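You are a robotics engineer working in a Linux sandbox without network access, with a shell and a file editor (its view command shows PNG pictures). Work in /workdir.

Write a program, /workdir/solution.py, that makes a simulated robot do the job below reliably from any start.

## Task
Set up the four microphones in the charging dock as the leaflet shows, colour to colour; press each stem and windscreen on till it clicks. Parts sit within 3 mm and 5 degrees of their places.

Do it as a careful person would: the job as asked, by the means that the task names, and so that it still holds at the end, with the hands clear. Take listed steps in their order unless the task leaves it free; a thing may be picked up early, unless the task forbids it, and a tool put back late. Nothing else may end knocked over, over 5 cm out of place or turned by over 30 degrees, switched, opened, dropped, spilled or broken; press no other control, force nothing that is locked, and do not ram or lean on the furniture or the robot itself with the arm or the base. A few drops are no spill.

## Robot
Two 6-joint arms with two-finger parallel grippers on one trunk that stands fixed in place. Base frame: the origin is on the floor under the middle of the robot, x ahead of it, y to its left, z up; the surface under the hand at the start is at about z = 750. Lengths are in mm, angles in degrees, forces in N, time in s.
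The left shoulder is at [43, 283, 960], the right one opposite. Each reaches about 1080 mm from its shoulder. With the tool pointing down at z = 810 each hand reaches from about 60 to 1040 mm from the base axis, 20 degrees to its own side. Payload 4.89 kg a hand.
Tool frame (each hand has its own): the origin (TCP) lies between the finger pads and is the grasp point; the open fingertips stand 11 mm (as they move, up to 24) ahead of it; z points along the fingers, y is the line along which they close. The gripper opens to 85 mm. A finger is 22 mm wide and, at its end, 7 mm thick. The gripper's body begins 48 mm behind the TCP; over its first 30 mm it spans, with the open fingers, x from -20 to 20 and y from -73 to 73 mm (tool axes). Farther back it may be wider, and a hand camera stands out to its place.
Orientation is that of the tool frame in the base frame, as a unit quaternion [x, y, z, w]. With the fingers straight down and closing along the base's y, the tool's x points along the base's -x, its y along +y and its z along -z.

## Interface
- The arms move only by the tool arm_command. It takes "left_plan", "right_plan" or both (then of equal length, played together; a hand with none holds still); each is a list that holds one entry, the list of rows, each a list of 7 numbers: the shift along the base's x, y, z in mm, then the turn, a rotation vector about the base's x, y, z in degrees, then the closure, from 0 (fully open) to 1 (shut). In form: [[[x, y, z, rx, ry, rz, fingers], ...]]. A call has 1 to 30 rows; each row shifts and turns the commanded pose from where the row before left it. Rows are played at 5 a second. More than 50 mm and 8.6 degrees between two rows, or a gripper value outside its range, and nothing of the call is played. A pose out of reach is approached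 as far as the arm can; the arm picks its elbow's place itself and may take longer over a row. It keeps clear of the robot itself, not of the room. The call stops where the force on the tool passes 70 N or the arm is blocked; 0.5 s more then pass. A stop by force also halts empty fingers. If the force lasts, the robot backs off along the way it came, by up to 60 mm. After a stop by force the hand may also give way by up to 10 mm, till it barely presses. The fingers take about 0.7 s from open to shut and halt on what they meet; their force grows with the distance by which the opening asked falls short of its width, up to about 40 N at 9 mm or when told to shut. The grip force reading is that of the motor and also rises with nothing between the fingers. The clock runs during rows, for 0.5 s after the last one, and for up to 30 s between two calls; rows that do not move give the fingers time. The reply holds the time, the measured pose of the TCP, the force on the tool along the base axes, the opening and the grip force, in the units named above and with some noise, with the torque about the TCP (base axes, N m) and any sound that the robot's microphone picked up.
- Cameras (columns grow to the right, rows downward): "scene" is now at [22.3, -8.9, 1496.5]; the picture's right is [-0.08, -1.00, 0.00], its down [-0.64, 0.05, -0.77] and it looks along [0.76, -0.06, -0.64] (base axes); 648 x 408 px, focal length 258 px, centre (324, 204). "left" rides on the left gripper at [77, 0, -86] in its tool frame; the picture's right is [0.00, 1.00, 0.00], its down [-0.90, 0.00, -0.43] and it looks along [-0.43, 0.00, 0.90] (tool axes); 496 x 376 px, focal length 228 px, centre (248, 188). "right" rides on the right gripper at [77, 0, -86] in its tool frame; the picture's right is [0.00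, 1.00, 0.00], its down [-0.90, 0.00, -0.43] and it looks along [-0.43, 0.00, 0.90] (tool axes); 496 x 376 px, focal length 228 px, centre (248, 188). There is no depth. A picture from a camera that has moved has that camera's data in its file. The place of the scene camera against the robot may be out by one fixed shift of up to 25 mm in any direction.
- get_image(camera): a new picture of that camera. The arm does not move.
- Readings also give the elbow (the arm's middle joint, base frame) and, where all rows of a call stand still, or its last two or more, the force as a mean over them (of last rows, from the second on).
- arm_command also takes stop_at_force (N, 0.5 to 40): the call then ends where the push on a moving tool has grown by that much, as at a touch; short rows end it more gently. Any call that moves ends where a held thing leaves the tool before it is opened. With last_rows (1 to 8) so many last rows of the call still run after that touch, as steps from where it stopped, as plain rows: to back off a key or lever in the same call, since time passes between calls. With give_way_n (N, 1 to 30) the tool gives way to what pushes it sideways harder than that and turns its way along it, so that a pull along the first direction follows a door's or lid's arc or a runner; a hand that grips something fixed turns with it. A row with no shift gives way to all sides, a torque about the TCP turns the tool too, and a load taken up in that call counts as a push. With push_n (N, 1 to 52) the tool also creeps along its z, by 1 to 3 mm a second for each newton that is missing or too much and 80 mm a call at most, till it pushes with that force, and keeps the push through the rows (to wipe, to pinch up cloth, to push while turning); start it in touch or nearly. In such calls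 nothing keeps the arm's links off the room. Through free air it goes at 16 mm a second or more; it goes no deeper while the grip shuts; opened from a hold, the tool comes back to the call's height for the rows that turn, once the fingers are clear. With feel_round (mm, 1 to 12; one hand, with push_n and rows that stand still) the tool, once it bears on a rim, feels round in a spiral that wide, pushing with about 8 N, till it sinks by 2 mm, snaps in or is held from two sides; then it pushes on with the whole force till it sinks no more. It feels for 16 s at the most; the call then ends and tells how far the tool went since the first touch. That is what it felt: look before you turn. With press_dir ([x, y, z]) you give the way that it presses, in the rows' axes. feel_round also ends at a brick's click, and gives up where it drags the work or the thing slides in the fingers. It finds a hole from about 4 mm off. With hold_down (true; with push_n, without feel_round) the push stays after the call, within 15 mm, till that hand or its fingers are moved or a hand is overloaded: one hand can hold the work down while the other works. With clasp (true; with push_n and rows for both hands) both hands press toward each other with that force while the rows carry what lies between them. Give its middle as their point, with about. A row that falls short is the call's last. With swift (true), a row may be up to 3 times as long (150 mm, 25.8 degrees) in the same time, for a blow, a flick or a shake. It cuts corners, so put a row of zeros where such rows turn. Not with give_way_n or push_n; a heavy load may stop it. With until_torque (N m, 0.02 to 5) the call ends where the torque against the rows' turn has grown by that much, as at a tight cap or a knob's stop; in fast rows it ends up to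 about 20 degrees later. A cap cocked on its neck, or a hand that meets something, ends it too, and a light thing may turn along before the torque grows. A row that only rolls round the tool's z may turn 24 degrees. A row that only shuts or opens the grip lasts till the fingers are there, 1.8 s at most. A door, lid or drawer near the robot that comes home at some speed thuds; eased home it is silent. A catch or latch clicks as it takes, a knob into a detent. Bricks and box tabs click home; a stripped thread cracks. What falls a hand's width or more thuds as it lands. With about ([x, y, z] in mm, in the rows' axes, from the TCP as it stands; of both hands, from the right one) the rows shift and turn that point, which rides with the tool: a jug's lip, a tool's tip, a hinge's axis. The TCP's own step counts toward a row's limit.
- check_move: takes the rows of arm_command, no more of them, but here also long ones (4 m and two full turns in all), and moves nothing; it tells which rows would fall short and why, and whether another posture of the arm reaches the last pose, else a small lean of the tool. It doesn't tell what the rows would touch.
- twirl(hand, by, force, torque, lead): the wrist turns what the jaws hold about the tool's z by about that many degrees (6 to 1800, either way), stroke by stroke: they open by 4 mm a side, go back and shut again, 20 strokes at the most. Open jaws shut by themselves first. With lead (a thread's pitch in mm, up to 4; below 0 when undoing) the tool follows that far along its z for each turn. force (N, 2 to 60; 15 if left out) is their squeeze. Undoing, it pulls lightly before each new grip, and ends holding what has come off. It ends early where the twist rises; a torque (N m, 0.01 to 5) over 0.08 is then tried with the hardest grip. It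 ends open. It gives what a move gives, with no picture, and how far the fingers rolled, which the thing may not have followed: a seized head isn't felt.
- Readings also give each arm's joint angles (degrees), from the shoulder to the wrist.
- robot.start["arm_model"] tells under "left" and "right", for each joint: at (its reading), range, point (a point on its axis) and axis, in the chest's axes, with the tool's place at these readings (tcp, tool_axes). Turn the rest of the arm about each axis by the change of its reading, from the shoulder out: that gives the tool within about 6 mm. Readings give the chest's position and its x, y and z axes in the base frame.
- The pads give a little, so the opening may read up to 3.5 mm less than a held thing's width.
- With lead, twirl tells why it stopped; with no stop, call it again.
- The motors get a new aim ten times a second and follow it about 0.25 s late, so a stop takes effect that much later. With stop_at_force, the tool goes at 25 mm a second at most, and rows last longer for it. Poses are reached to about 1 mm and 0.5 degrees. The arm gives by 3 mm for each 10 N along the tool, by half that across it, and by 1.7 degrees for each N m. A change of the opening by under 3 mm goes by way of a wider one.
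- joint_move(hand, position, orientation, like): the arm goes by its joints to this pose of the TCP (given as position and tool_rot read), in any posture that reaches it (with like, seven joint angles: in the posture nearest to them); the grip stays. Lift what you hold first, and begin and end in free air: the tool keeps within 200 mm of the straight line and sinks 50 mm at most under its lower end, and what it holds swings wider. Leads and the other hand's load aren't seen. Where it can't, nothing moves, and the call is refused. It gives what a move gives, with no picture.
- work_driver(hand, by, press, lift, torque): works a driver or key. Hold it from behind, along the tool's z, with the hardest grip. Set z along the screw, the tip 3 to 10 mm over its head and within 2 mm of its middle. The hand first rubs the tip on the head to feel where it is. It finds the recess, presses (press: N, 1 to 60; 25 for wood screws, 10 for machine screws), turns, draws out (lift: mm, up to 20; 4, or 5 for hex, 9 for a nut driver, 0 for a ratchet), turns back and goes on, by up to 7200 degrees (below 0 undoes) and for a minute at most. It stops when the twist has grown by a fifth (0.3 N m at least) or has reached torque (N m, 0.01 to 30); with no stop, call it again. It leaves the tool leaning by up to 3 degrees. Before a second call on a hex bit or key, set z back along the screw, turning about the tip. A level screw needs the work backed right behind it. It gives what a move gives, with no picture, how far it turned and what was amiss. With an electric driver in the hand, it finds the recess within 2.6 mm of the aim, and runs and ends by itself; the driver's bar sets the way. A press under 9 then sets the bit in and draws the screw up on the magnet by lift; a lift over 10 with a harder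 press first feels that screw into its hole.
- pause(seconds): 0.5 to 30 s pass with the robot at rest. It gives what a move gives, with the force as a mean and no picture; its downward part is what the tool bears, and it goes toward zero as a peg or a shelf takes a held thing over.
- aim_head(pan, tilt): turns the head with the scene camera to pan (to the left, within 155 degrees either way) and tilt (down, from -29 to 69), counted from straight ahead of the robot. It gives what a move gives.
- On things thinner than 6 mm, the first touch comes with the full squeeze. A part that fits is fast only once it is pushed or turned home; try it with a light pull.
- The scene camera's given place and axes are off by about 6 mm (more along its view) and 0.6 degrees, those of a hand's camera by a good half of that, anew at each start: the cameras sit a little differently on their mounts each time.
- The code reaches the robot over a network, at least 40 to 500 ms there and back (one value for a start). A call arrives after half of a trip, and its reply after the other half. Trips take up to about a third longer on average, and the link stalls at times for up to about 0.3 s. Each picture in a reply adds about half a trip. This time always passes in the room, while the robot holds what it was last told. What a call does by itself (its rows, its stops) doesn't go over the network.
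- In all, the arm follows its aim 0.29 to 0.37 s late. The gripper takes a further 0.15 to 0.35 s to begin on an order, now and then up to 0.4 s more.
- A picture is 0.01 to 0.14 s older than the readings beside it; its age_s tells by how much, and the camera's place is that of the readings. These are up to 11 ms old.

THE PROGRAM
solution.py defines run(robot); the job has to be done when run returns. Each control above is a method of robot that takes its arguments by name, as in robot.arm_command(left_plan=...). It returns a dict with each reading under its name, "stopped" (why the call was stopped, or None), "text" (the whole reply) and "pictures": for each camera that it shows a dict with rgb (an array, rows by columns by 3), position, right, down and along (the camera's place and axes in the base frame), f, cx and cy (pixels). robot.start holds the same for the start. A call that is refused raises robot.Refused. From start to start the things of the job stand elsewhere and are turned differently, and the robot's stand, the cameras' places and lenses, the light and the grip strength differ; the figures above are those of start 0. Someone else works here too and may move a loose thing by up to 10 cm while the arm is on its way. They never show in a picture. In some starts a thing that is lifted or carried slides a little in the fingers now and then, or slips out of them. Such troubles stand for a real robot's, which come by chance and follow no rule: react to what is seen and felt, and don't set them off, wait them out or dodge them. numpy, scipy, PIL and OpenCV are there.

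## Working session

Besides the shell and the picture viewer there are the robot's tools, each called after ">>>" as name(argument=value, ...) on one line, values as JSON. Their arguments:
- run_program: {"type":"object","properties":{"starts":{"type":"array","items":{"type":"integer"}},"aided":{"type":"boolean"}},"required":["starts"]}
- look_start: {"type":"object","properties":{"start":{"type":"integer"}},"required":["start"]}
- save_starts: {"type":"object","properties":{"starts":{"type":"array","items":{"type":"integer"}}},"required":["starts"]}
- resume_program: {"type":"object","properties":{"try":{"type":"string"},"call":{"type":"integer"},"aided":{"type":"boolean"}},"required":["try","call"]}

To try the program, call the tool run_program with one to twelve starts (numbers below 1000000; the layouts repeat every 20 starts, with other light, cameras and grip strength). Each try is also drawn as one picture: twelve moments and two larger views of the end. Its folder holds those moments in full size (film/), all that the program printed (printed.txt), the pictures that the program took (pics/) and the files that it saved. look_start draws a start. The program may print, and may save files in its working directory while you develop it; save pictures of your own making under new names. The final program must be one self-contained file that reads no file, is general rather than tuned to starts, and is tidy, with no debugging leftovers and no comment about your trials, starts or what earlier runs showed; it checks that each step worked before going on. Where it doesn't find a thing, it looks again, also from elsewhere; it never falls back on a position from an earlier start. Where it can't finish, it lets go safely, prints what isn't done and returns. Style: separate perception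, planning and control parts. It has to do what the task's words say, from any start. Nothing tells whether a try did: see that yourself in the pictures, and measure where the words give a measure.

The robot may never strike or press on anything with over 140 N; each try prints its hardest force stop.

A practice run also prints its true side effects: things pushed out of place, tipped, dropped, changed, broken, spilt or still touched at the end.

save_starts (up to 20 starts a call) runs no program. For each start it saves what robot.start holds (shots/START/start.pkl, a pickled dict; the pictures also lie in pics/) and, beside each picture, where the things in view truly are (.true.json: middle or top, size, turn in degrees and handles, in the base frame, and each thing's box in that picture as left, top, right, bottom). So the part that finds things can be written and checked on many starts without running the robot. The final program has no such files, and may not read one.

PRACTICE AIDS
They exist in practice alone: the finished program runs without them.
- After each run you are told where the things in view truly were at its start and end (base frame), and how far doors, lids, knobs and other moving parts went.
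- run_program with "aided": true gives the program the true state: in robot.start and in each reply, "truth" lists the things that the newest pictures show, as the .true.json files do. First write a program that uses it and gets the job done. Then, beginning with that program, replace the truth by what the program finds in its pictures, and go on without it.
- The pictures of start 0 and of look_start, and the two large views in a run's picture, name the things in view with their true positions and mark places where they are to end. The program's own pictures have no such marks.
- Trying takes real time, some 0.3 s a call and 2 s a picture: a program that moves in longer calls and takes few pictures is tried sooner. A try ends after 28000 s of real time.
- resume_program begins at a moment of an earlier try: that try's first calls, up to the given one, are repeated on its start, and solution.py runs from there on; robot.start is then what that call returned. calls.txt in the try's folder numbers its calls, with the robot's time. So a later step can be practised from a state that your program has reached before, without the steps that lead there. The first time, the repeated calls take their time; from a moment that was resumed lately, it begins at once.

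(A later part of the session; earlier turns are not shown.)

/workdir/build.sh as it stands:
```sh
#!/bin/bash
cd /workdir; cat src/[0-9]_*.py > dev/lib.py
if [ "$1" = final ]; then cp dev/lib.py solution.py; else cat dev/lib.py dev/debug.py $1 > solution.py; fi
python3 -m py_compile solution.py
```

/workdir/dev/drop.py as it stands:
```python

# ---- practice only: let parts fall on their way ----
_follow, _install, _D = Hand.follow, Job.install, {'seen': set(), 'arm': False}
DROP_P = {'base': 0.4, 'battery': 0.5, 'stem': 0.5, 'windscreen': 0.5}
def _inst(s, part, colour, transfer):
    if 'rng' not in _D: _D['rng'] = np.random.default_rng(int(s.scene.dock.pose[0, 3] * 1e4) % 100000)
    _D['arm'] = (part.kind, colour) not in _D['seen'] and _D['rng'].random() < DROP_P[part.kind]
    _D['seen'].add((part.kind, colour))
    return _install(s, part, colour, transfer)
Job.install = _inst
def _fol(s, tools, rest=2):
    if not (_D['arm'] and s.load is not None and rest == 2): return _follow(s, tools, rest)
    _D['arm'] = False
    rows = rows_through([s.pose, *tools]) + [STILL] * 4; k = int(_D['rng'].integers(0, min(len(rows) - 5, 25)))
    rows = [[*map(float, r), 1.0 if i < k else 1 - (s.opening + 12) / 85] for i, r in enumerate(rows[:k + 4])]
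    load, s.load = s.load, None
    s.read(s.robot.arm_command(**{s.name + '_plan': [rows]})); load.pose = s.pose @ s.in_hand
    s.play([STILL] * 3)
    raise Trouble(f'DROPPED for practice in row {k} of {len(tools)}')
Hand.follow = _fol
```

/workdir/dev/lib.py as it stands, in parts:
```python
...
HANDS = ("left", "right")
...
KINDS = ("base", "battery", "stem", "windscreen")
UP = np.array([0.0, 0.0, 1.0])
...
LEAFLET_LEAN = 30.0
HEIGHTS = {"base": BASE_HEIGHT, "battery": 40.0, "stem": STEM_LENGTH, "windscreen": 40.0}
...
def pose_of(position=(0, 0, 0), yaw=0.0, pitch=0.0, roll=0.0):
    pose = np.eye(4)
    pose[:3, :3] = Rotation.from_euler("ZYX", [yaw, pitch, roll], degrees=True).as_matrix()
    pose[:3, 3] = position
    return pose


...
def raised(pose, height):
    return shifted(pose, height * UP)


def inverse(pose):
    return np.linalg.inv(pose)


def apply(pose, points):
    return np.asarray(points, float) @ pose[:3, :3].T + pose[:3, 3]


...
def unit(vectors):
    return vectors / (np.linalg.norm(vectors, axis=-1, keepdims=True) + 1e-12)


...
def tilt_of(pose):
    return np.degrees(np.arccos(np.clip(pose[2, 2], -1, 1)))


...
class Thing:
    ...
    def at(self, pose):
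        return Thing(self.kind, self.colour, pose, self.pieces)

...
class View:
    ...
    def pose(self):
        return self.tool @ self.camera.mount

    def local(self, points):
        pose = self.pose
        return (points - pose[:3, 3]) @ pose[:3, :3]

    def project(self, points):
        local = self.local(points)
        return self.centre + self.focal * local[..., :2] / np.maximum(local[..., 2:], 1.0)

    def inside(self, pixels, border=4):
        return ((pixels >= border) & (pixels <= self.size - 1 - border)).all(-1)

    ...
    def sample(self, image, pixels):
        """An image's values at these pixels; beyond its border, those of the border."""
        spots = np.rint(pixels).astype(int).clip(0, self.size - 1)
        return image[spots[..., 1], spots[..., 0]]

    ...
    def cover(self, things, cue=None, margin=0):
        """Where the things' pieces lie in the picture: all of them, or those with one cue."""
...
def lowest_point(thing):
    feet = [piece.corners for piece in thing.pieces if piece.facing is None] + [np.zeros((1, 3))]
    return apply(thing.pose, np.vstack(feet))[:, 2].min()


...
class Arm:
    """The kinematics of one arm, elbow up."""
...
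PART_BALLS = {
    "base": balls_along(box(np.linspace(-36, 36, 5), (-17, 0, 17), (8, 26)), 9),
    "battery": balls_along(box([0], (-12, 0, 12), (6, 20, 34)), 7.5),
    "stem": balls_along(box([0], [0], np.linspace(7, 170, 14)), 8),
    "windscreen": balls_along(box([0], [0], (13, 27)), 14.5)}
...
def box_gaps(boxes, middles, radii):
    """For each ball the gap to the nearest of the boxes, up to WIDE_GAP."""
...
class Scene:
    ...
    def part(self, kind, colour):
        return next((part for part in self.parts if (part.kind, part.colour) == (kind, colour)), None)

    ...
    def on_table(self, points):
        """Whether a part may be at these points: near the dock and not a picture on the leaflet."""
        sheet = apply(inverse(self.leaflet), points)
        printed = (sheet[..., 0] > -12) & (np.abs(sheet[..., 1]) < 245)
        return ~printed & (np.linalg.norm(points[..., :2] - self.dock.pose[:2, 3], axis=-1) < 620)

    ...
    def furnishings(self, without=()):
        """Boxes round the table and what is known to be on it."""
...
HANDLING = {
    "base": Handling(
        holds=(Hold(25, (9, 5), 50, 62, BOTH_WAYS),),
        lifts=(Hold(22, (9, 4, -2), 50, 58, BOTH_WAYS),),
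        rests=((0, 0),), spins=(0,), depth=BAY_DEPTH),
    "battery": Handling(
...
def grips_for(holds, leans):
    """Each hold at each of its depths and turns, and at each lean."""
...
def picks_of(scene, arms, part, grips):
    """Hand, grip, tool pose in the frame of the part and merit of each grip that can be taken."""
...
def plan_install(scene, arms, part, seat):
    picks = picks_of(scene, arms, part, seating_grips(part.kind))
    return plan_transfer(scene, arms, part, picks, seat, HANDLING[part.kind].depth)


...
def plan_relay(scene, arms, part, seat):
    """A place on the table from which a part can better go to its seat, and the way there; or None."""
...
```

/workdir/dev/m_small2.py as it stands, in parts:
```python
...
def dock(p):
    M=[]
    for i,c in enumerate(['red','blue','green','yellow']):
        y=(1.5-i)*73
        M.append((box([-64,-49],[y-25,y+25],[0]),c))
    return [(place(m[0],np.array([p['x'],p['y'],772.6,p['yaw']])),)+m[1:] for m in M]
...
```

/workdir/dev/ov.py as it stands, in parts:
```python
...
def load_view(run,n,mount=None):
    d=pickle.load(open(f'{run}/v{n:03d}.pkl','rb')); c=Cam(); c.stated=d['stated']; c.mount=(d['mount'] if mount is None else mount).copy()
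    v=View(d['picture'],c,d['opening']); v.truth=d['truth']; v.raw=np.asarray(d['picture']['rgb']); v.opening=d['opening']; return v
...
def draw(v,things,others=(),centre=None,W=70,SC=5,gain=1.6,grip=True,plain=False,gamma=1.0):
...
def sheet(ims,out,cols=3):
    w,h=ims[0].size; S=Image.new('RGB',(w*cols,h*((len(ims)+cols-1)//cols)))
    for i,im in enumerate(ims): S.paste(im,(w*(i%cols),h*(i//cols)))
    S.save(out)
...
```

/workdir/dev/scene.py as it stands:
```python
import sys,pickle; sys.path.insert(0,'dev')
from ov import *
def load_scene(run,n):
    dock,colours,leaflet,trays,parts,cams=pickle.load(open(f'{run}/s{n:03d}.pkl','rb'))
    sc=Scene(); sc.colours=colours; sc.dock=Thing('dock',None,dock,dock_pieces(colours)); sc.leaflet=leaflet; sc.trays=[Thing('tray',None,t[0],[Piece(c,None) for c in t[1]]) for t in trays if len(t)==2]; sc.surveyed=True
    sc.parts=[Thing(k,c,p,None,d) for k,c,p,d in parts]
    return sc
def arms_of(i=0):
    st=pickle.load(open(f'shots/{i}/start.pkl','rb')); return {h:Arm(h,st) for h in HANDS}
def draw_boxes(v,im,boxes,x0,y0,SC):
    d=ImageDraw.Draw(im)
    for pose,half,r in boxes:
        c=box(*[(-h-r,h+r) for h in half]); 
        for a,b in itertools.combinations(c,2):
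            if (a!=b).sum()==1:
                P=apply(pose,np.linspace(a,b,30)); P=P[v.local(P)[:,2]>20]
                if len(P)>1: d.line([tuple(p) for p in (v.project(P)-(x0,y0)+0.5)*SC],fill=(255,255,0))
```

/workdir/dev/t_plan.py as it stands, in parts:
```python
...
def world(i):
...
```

View /workdir/runs/012_start42/film.png

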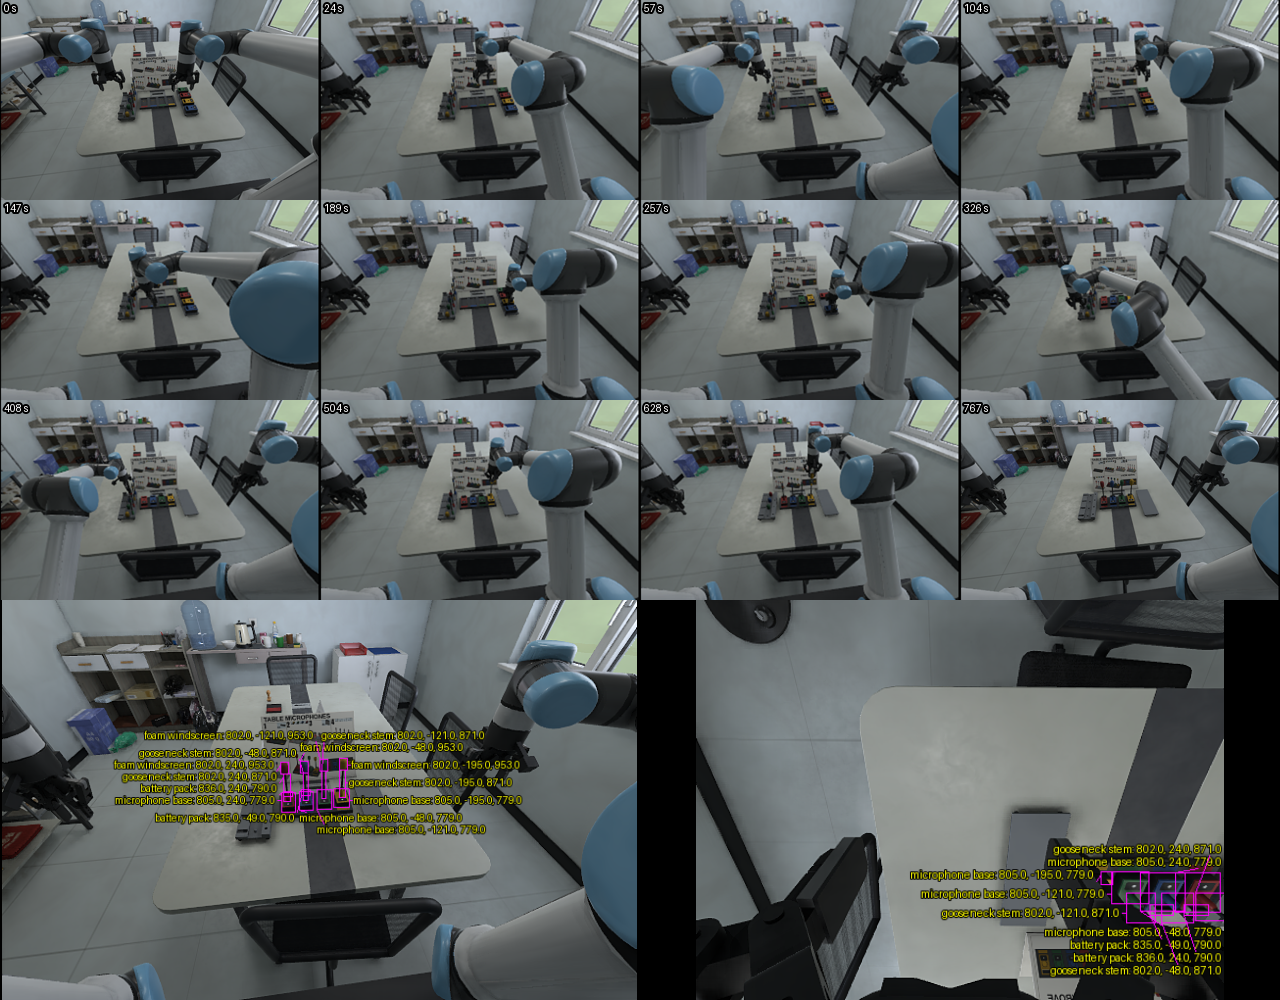

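```bash
cd /workdir && cp solution.py dev/sol_012.py && ls runs/012_start42/pics | tail -12; ls runs/012_start42/film
```

```text
391_left.json
391_left.png
400_left.json
400_left.png
404_right.json
404_right.png
406_right.json
406_right.png
408_right.json
408_right.png
410_right.json
410_right.png
00_0s.png
01_24s.png
02_57s.png
03_104s.png
04_147s.png
05_189s.png
06_257s.png
07_326s.png
08_408s.png
09_504s.png
10_628s.png
11_767s.png
```

```bash
cd /workdir && export OMP_NUM_THREADS=1 && python3 - <<'E'
import sys; sys.path.insert(0,'dev')
from scene import *
# rectify the leaflet from the nearest views
run='runs/010_start3'
sc=load_scene(run,max(int(f[-7:-4]) for f in glob.glob(run+'/s[0-9]*.pkl')))
L=sc.leaflet; ys,zs=np.meshgrid(np.arange(225,-225,-0.35),np.arange(305,0,-0.35)); P=apply(L,np.stack([0*ys,ys,zs],-1))
acc=np.zeros((*ys.shape,3)); W=np.zeros(ys.shape)
for f in sorted(glob.glob(run+'/v*.pkl')):
    v=load_view(run,int(f[-7:-4])); loc=v.local(P[::8,::8]); 
    if (v.inside(v.project(P[::8,::8]))&(loc[...,2]>50)).mean()<0.15: continue
    px=v.project(P).astype('float32'); loc=v.local(P); d=np.linalg.norm(loc,axis=2)
    cos=np.abs(unit(P-v.pose[:3,3])@L[:3,0]); w=(cos*d/loc[...,2].clip(1)**3*1e5)*v.sample(~v.cover([v.gripper]+sc.parts,None,4),px)*v.inside(px)*(loc[...,2]>50)
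    im=cv2.remap(v.raw,px[...,0],px[...,1],cv2.INTER_CUBIC); b=w>W; acc[b]=im[b]; W[b]=w[b]
Image.fromarray((acc*1.3).clip(0,255).astype('uint8')).save('/tmp/a.png')
# battery faces
ims=[]
for n,name in [(k,None) for k in ()]: pass
sc=load_scene(run,min(int(f[-7:-4]) for f in glob.glob(run+'/s[0-9]*.pkl') if int(f[-7:-4])>38)); B=[p for p in sc.parts if p.kind=='battery']
out={-1:[],1:[]}
for f in sorted(glob.glob(run+'/v*.pkl'))[:34]:
    v=load_view(run,int(f[-7:-4]))
    for b in B:
        e=apply(inverse(pose_of(b.middle)),v.pose[:3,3]); 
        if v.inside(v.project(b.middle),30) and np.linalg.norm(e)<330: out[int(np.sign(e[0]))].append((abs(e[0])/np.linalg.norm(e)**2,v,b))
for s in out:
    for _,v,b in sorted(out[s],key=lambda x:-x[0])[:4]: ims.append(draw(v,[b],W=30,SC=5,plain=True))
sheet(ims,'/tmp/b.png',4)
E
```

```text
(no output)
```

View /tmp/a.png

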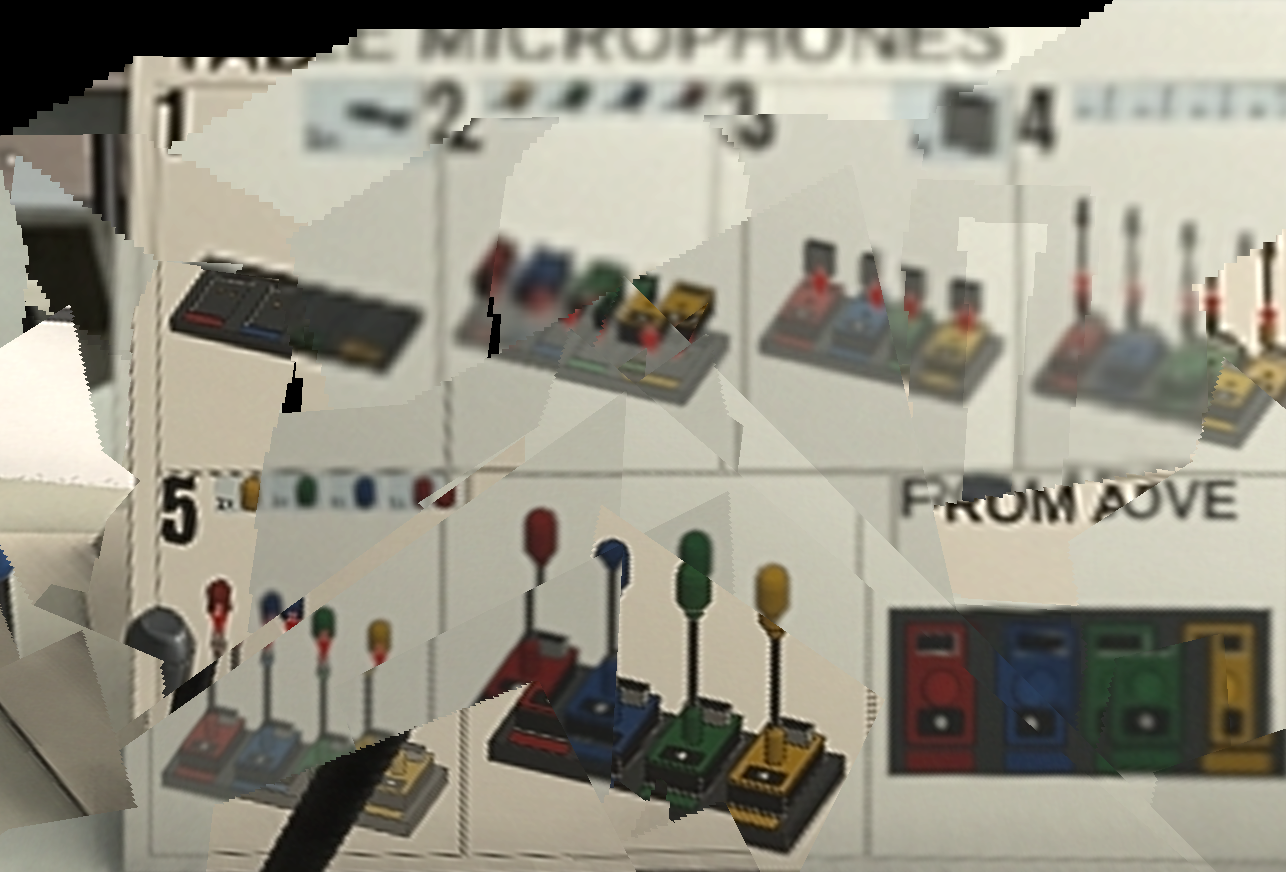

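View /tmp/b.png

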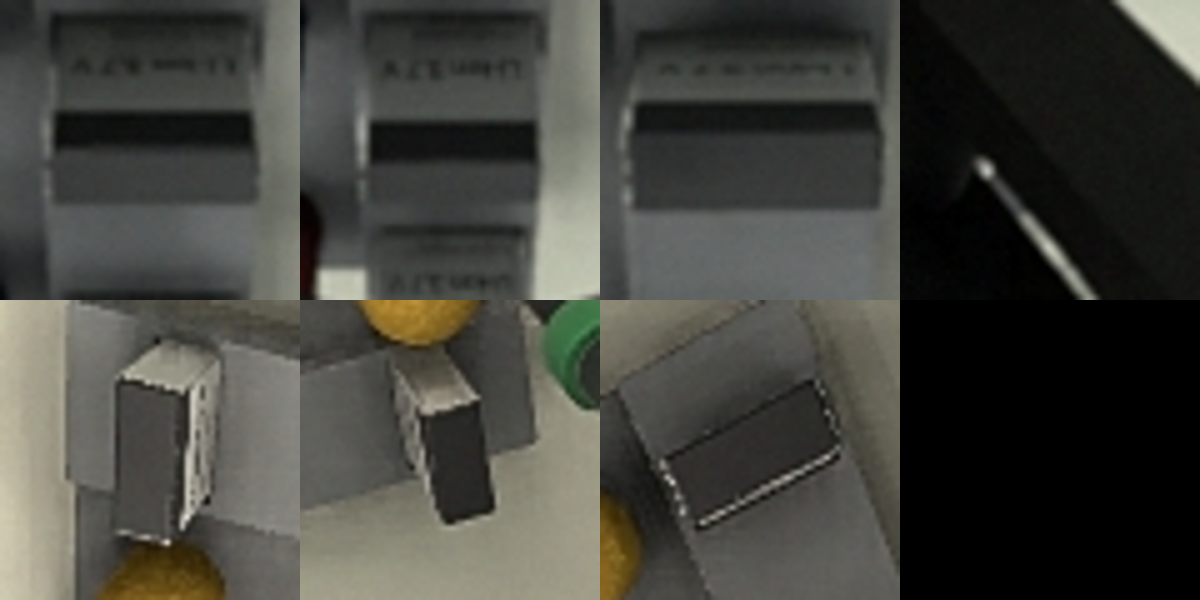

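```bash
cd /workdir && export OMP_NUM_THREADS=1 OPENBLAS_NUM_THREADS=1 && cat > dev/t_drop.py <<'E'
"""synthetic resting places near the carrying path: is there a grip?"""
import sys,time; sys.path.insert(0,'dev')
from t_plan import *
def sample(sc,p,seat,rng):
    att={'base':[(0,0)]*4+[(0,90),(180,0),(90,0)],'battery':[(90,0)]*5+[(0,0),(0,90),(180,0)],'stem':[(90,0)],'windscreen':[(90,0)]*5+[(180,0),(0,0)]}[p.kind]
    boxes=sc.furnishings([p])[1:]; B=PART_BALLS[p.kind]
    while True:
        pitch,roll=att[rng.integers(len(att))]; s=rng.random()
        xy=p.pose[:2,3]*s+seat[:2,3]*(1-s)+rng.normal(size=2)*rng.choice([30,80])
        pose=pose_of([*xy,0],rng.uniform(-180,180),pitch,roll)@pose_of(-HEIGHTS[p.kind]/2*UP)
        for lev in (750,770.01,772.01,778.01,786.01,796.01):
            q=raised(pose,lev-lowest_point(p.at(pose))+0.6); m=p.at(q).middle
            if box_gaps(boxes,apply(q,B[:,:3]),B[:,3]).min()<-1.5: continue
            if lev==750 or box_gaps(boxes,np.array([[m[0],m[1],lev]]),np.zeros(1))[0]<0.5:
                if sc.on_table(m): return q,lev
            break
def states(seed,n):
    rng=np.random.default_rng(seed)
    for k in range(n):
        i=int(rng.integers(20)); st,sc=world(i); arms={h:Arm(h,st) for h in HANDS}; step=int(rng.integers(16))
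        sc.leaflet=sc.dock.pose@pose_of((rng.uniform(172,222),0,-22),rng.uniform(-9,9))@pose_of(pitch=LEAFLET_LEAN)
        for j,(kind,c) in enumerate(itertools.product(KINDS,sc.colours[::-1])):
            p=sc.part(kind,c); seat=sc.seat(kind,c)
            if j==step: break
            p.pose=seat; p.done=True
        p.pose,lev=sample(sc,p,seat,rng); yield k,i,sc,arms,p,seat,lev
if __name__=='__main__':
    R={}
    for k,i,sc,arms,p,seat,lev in states(int(sys.argv[1]),int(sys.argv[2])):
        t=time.time(); r='direct' if plan_install(sc,arms,p,seat) else 'relay' if plan_relay(sc,arms,p,seat) else 'NONE'
        R[p.kind,r]=R.get((p.kind,r),0)+1
        if r!='direct': print(k,'lay',i,p,r,(p.middle-sc.dock.pose[:3,3]).round(),'lev',lev,'tilt',round(tilt_of(p.pose)),'up',p.pose[2,:3].round(),'picks',len(list(picks_of(sc,arms,p,[g for _,g in grips_for(HANDLING[p.kind].lifts,range(-180,180,15))]))),round(time.time()-t),'s',flush=True)
    print(sorted(R.items()))
E
./build.sh dev/drop.py; cp dev/lib.py /tmp/lib_013.py; nohup nice python3 dev/t_drop.py 1 240 > /tmp/drop1.txt 2>&1 &
sleep 20; cat /tmp/drop1.txt
```

```text
1 lay 16 blue stem NONE [ 76.  19. -14.] lev 750 tilt 90 up [-1. -0.  0.] picks 0 2 s
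```

>>> run_program(starts=[13,14,15,16], aided=true)

```text
start 13: the program ran to its end; ended at 1692 s after 763 calls; force stops 0; side effects: none; picture: runs/013_start13/film.png
truly, at the start (base frame, mm): microphone base middle [829.0, -328.0, 787.0], turned 3.0 degrees; battery pack middle [671.0, 192.0, 790.0], turned -91.0 degrees; microphone base middle [673.0, -338.0, 787.0], turned 3.0 degrees; battery pack middle [749.0, 191.0, 790.0], turned -91.0 degrees; microphone base middle [907.0, -324.0, 787.0], turned 3.0 degrees; battery pack middle [827.0, 190.0, 790.0], turned -91.0 degrees; microphone base middle [751.0, -333.0, 787.0], turned 3.0 degrees; battery pack middle [905.0, 189.0, 790.0], turned -91.0 degrees; gooseneck stem middle [748.0, 104.0, 860.0], turned -91.0 degrees; foam windscreen middle [905.0, 143.0, 790.0], turned -91.0 degrees; gooseneck stem middle [904.0, 102.0, 860.0], turned -91.0 degrees; foam windscreen middle [827.0, 144.0, 790.0], turned -91.0 degrees; gooseneck stem middle [670.0, 105.0, 860.0], turned -91.0 degrees; foam windscreen middle [749.0, 145.0, 790.0], turned -91.0 degrees; gooseneck stem middle [826.0, 103.0, 860.0], turned -91.0 degrees; foam windscreen middle [671.0, 146.0, 790.0], turned -91.0 degrees
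truly, at the end (base frame, mm): microphone base middle [805.0, 25.0, 779.0], turned -90.0 degrees; battery pack middle [836.0, -196.0, 790.0], turned -90.0 degrees; microphone base middle [805.0, -48.0, 779.0], turned -90.0 degrees; battery pack middle [835.0, -123.0, 790.0], turned -90.0 degrees; microphone base middle [805.0, -122.0, 779.0], turned -90.0 degrees; battery pack middle [835.0, -49.0, 790.0], turned 90.0 degrees; microphone base middle [805.0, -196.0, 779.0], turned -90.0 degrees; battery pack middle [835.0, 25.0, 790.0], turned -90.0 degrees; gooseneck stem middle [802.0, 25.0, 871.0], turned -93.0 degrees; foam windscreen middle [802.0, 25.0, 953.0], turned -165.0 degrees; gooseneck stem middle [802.0, -48.0, 871.0], turned -77.0 degrees; foam windscreen middle [802.0, -48.0, 953.0], turned -124.0 degrees; gooseneck stem middle [802.0, -122.0, 871.0], turned -149.0 degrees; foam windscreen middle [802.0, -122.0, 953.0], turned -160.0 degrees; gooseneck stem middle [802.0, -196.0, 871.0], turned -122.0 degrees; foam windscreen middle [802.0, -196.0, 953.0], turned -17.0 degrees
0. 42.]  at [834.2, 35.7, 865.5] F [-1.0, -0.4, 0.0] w 24.9 0.1   
   fit battery v[761] s0.88 n147 at [834.2  25.4 770.6] yaw -179.9 tilt 0.2 moved [-0.   0.7  0.2] truth [835.0, 25.0, 790.0] yaw -90.0 tilt 0 err [-0.8  0.4  0.6] pred  [-0.7 -0.3  0.4]
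   [762] t1685.4 l 6r d[ 0.  0. 42.]  at [834.2, 35.8, 907.8] F [0.2, 0.9, -0.2] w 24.9 0.1   
   [763] t1691.7 l 25r d[-354.2  444.2  181.6]  at [480.7, 479.8, 1089.5] F [0.0, -0.6, 0.6] w 24.9 0.0   
All four microphones are set up.
cpu 229.1
--------------------------------------------------------------------------------------------------------------------------------------------------------------------------------------------------------------------------------------------------------------------------------------------------------------------------------------------------------------------------------------------------------------------------------------------------------------------------------------------------------------------------------------------------------------------------------------------------------------------------------------------------------------------------------------------------------------------------------------------------------------------------------------------------------------------------------------------------------------------------------------------------------------------------------------------------------------------------------------------------------------------------------------------------------------------------------------------------------------------------------------------------------------------------------------------------------------------------------------------------------------------------------------------------------------------------------------------------------------------------------------------------------------------------------------------------------------------------------------------------------------------------------------------------------------------------------------------------------------------------------------------------------------------------------------------------------------------------------------------------------------------------------------------------------------------------------------------------------------------------------------------------------------------------------------------------------------------------------------------------------------------------------------------------------------------------------

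start 14: the program ran to its end; ended at 1945 s after 806 calls; force stops 0; side effects: none; picture: runs/013_start14/film.png
truly, at the start (base frame, mm): microphone base middle [840.0, -369.0, 787.0], turned -1.0 degrees; battery pack middle [677.0, 144.0, 790.0], turned -88.0 degrees; microphone base middle [684.0, -368.0, 787.0], turned -1.0 degrees; battery pack middle [755.0, 147.0, 790.0], turned -88.0 degrees; microphone base middle [918.0, -370.0, 787.0], turned -1.0 degrees; battery pack middle [832.0, 149.0, 790.0], turned -88.0 degrees; microphone base middle [762.0, -369.0, 787.0], turned -1.0 degrees; battery pack middle [910.0, 152.0, 790.0], turned -88.0 degrees; gooseneck stem middle [757.0, 60.0, 860.0], turned -88.0 degrees; foam windscreen middle [912.0, 106.0, 790.0], turned -88.0 degrees; gooseneck stem middle [913.0, 65.0, 860.0], turned -88.0 degrees; foam windscreen middle [834.0, 103.0, 790.0], turned -88.0 degrees; gooseneck stem middle [679.0, 57.0, 860.0], turned -88.0 degrees; foam windscreen middle [756.0, 101.0, 790.0], turned -88.0 degrees; gooseneck stem middle [835.0, 62.0, 860.0], turned -88.0 degrees; foam windscreen middle [678.0, 98.0, 790.0], turned -88.0 degrees
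truly, at the end (base frame, mm): microphone base middle [805.0, -25.0, 779.0], turned -90.0 degrees; battery pack middle [836.0, -245.0, 790.0], turned -90.0 degrees; microphone base middle [806.0, -99.0, 779.0], turned -90.0 degrees; battery pack middle [837.0, -172.0, 790.0], turned -90.0 degrees; microphone base middle [807.0, -171.0, 779.0], turned -90.0 degrees; battery pack middle [836.0, -99.0, 790.0], turned -90.0 degrees; microphone base middle [807.0, -245.0, 779.0], turned -90.0 degrees; battery pack middle [835.0, -25.0, 790.0], turned -90.0 degrees; gooseneck stem middle [802.0, -25.0, 871.0], turned -90.0 degrees; foam windscreen middle [802.0, -25.0, 953.0], turned -18.0 degrees; gooseneck stem middle [787.0, -174.0, 804.0], turned -11.0 degrees; foam windscreen middle [834.0, 103.0, 790.0], turned -88.0 degrees; gooseneck stem middle [804.0, -171.0, 871.0], turned -148.0 degrees; foam windscreen middle [804.0, -171.0, 953.0], turned -6.0 degrees; gooseneck stem middle [804.0, -245.0, 871.0], turned -97.0 degrees; foam windscreen middle [804.0, -245.0, 953.0], turned -75.0 degrees
9, 0.6] w 85.0 0.1   
   [804] t1940.6 l 13r d[124.8 -26.9  45.5]  at [757.5, 277.9, 996.4] F [-0.3, -0.1, 0.2] w 85.0 0.0   
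   search stem blue v[799, 801, 803, 805] 0.1s: []
blue stem: it was not found
blue stem: it was not found
blue stem: it was not found
blue stem: it was not found
blue stem: it was not found
blue stem: it was not found
   [806] t1945.3 l 14r d[-278.1  202.2   93. ]  at [480.0, 479.1, 1087.9] F [0.1, 0.4, -0.4] w 85.0 0.1   
Not done: blue stem, blue windscreen
cpu 325.5
--------------------------------------------------------------------------------------------------------------------------------------------------------------------------------------------------------------------------------------------------------------------------------------------------------------------------------------------------------------------------------------------------------------------------------------------------------------------------------------------------------------------------------------------------------------------------------------------------------------------------------------------------------------------------------------------------------------------------------------------------------------------------------------------------------------------------------------------------------------------------------------------------------------------------------------------------------------------------------------------------------------------------------------------------------------------------------------------------------------------------------------------------------------------------------------------------------------------------------------------------------------------------------------------------------------------------------------------------------------------------------------------------------------------------------------------------------------------------------------------------------------------------------------------------------------------------------------------------------------------------------------------------------------------------------------------------------------------------------------------------------------------------------------------------------------------------------------------------------------------------------------------------------------------------------------------------------------------------------------------------------------------------------------------------------------------------------

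start 15: the program ran to its end; ended at 1360 s after 603 calls; force stops 0; side effects: none; picture: runs/013_start15/film.png
truly, at the start (base frame, mm): microphone base middle [841.0, -325.0, 787.0], turned -2.0 degrees; battery pack middle [695.0, 195.0, 790.0], turned -92.0 degrees; microphone base middle [685.0, -319.0, 787.0], turned -2.0 degrees; battery pack middle [773.0, 193.0, 790.0], turned -92.0 degrees; microphone base middle [919.0, -328.0, 787.0], turned -2.0 degrees; battery pack middle [851.0, 190.0, 790.0], turned -92.0 degrees; microphone base middle [763.0, -322.0, 787.0], turned -2.0 degrees; battery pack middle [929.0, 187.0, 790.0], turned -92.0 degrees; gooseneck stem middle [770.0, 106.0, 860.0], turned -92.0 degrees; foam windscreen middle [927.0, 142.0, 790.0], turned -92.0 degrees; gooseneck stem middle [926.0, 101.0, 860.0], turned -92.0 degrees; foam windscreen middle [849.0, 144.0, 790.0], turned -92.0 degrees; gooseneck stem middle [692.0, 108.0, 860.0], turned -92.0 degrees; foam windscreen middle [771.0, 147.0, 790.0], turned -92.0 degrees; gooseneck stem middle [848.0, 103.0, 860.0], turned -92.0 degrees; foam windscreen middle [693.0, 149.0, 790.0], turned -92.0 degrees
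truly, at the end (base frame, mm): microphone base middle [805.0, 24.0, 779.0], turned -90.0 degrees; battery pack middle [835.0, -195.0, 790.0], turned -90.0 degrees; microphone base middle [807.0, -48.0, 779.0], turned -90.0 degrees; battery pack middle [835.0, -123.0, 790.0], turned -90.0 degrees; microphone base middle [805.0, -122.0, 779.0], turned -90.0 degrees; battery pack middle [837.0, -47.0, 790.0], turned 90.0 degrees; microphone base middle [805.0, -195.0, 779.0], turned -90.0 degrees; battery pack middle [836.0, 24.0, 790.0], turned -90.0 degrees; gooseneck stem middle [802.0, 24.0, 871.0], turned -96.0 degrees; foam windscreen middle [802.0, 24.0, 953.0], turned -67.0 degrees; gooseneck stem middle [804.0, -48.0, 871.0], turned 2.0 degrees; foam windscreen middle [804.0, -48.0, 953.0], turned -26.0 degrees; gooseneck stem middle [802.0, -122.0, 871.0], turned -96.0 degrees; foam windscreen middle [802.0, -122.0, 953.0], turned -168.0 degrees; gooseneck stem middle [802.0, -195.0, 871.0], turned 111.0 degrees; foam windscreen middle [802.0, -195.0, 953.0], turned -107.0 degrees
 F [-0.7, 0.6, -0.2] w 85.2 0.0   
   [597] t1346.1 r 12r d[ 2.5 44.1  4.1]  at [795.1, -89.8, 996.7] F [-0.3, -0.4, 0.0] w 85.2 0.1   
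   [599] t1349.9 r 13r d[-122.2   28.8  -44.7]  at [673.8, -62.8, 955.8] F [0.2, -0.4, -0.3] w 85.2 0.0   
   [601] t1354.1 r 15r d[115.8  25.2  37.7]  at [791.4, -36.3, 990.9] F [-1.2, 0.2, -0.3] w 85.2 0.1   
   [603] t1360.2 r 19r d[-311.7 -443.2   98.8]  at [476.9, -478.8, 1091.6] F [0.3, -0.4, -1.0] w 85.2 0.1   
All four microphones are set up.
cpu 147.0
--------------------------------------------------------------------------------------------------------------------------------------------------------------------------------------------------------------------------------------------------------------------------------------------------------------------------------------------------------------------------------------------------------------------------------------------------------------------------------------------------------------------------------------------------------------------------------------------------------------------------------------------------------------------------------------------------------------------------------------------------------------------------------------------------------------------------------------------------------------------------------------------------------------------------------------------------------------------------------------------------------------------------------------------------------------------------------------------------------------------------------------------------------------------------------------------------------------------------------------------------------------------------------------------------------------------------------------------------------------------------------------------------------------------------------------------------------------------------------------------------------------------------------------------------------------------------------------------------------------------------------------------------------------------------------------------------------------------------------------------------------------------------------------------------------------------------------------------------------------------------------------------------------------------------------------------------------------------------------------------------------------------------------------------------------------------------------

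start 16: the program ran to its end; ended at 2465 s after 1101 calls; force stops 0; side effects: none; picture: runs/013_start16/film.png
truly, at the start (base frame, mm): microphone base middle [842.0, -323.0, 787.0], turned 2.0 degrees; battery pack middle [707.0, 185.0, 790.0], turned -88.0 degrees; microphone base middle [686.0, -328.0, 787.0], turned 2.0 degrees; battery pack middle [785.0, 188.0, 790.0], turned -88.0 degrees; microphone base middle [920.0, -320.0, 787.0], turned 2.0 degrees; battery pack middle [863.0, 191.0, 790.0], turned -88.0 degrees; microphone base middle [764.0, -326.0, 787.0], turned 2.0 degrees; battery pack middle [941.0, 193.0, 790.0], turned -88.0 degrees; gooseneck stem middle [788.0, 101.0, 860.0], turned -88.0 degrees; foam windscreen middle [943.0, 147.0, 790.0], turned -88.0 degrees; gooseneck stem middle [944.0, 106.0, 860.0], turned -88.0 degrees; foam windscreen middle [865.0, 145.0, 790.0], turned -88.0 degrees; gooseneck stem middle [710.0, 99.0, 860.0], turned -88.0 degrees; foam windscreen middle [787.0, 142.0, 790.0], turned -88.0 degrees; gooseneck stem middle [866.0, 104.0, 860.0], turned -88.0 degrees; foam windscreen middle [709.0, 140.0, 790.0], turned -88.0 degrees
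truly, at the end (base frame, mm): microphone base middle [806.0, 24.0, 779.0], turned -90.0 degrees; battery pack middle [837.0, -49.0, 790.0], turned 90.0 degrees; microphone base middle [807.0, -48.0, 779.0], turned -90.0 degrees; battery pack middle [837.0, -195.0, 790.0], turned -90.0 degrees; microphone base middle [806.0, -122.0, 779.0], turned -91.0 degrees; battery pack middle [835.0, 24.0, 790.0], turned 90.0 degrees; microphone base middle [807.0, -195.0, 779.0], turned -90.0 degrees; battery pack middle [835.0, -122.0, 790.0], turned -90.0 degrees; gooseneck stem middle [803.0, 24.0, 871.0], turned -135.0 degrees; foam windscreen middle [803.0, 24.0, 953.0], turned -14.0 degrees; gooseneck stem middle [804.0, -48.0, 871.0], turned 89.0 degrees; foam windscreen middle [804.0, -48.0, 953.0], turned 175.0 degrees; gooseneck stem middle [803.0, -122.0, 871.0], turned -98.0 degrees; foam windscreen middle [803.0, -122.0, 953.0], turned -108.0 degrees; gooseneck stem middle [804.0, -195.0, 871.0], turned -99.0 degrees; foam windscreen middle [804.0, -195.0, 953.0], turned 63.0 degrees
 w 38.8 0.1  ['hardest press of base, trunk or arm so far: 82 N', 'stops so far: 1'] 
   fit red windscreen v[1100] s1.00 n111 at [804.3  23.8 932.9] yaw 150.0 tilt 0.2 moved [ 0.1 -0.7 -0.1] truth [803.0, 24.0, 953.0] yaw -14.0 tilt 0 err [ 1.2 -0.2 -0.1] pred  [1.2 0.6 0.1]
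   [1101] t2465.3 l 18r d[-319.4  455.8   81.5]  at [478.4, 477.9, 1090.6] F [-0.1, 0.2, 0.5] w 38.8 0.0  ['hardest press of base, trunk or arm so far: 82 N', 'stops so far: 1'] 
All four microphones are set up.
cpu 351.4
--------------------------------------------------------------------------------------------------------------------------------------------------------------------------------------------------------------------------------------------------------------------------------------------------------------------------------------------------------------------------------------------------------------------------------------------------------------------------------------------------------------------------------------------------------------------------------------------------------------------------------------------------------------------------------------------------------------------------------------------------------------------------------------------------------------------------------------------------------------------------------------------------------------------------------------------------------------------------------------------------------------------------------------------------------------------------------------------------------------------------------------------------------------------------------------------------------------------------------------------------------------------------------------------------------------------------------------------------------------------------------------------------------------------------------------------------------------------------------------------------------------------------------------------------------------------------------------------------------------------------------------------------------------------------------------------------------------------------------------------------------------------------------------------------------------------------------------------------------------------------------------------------------------------------------------------------------------------------------------------------------------------------------------------------------------------------------
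```

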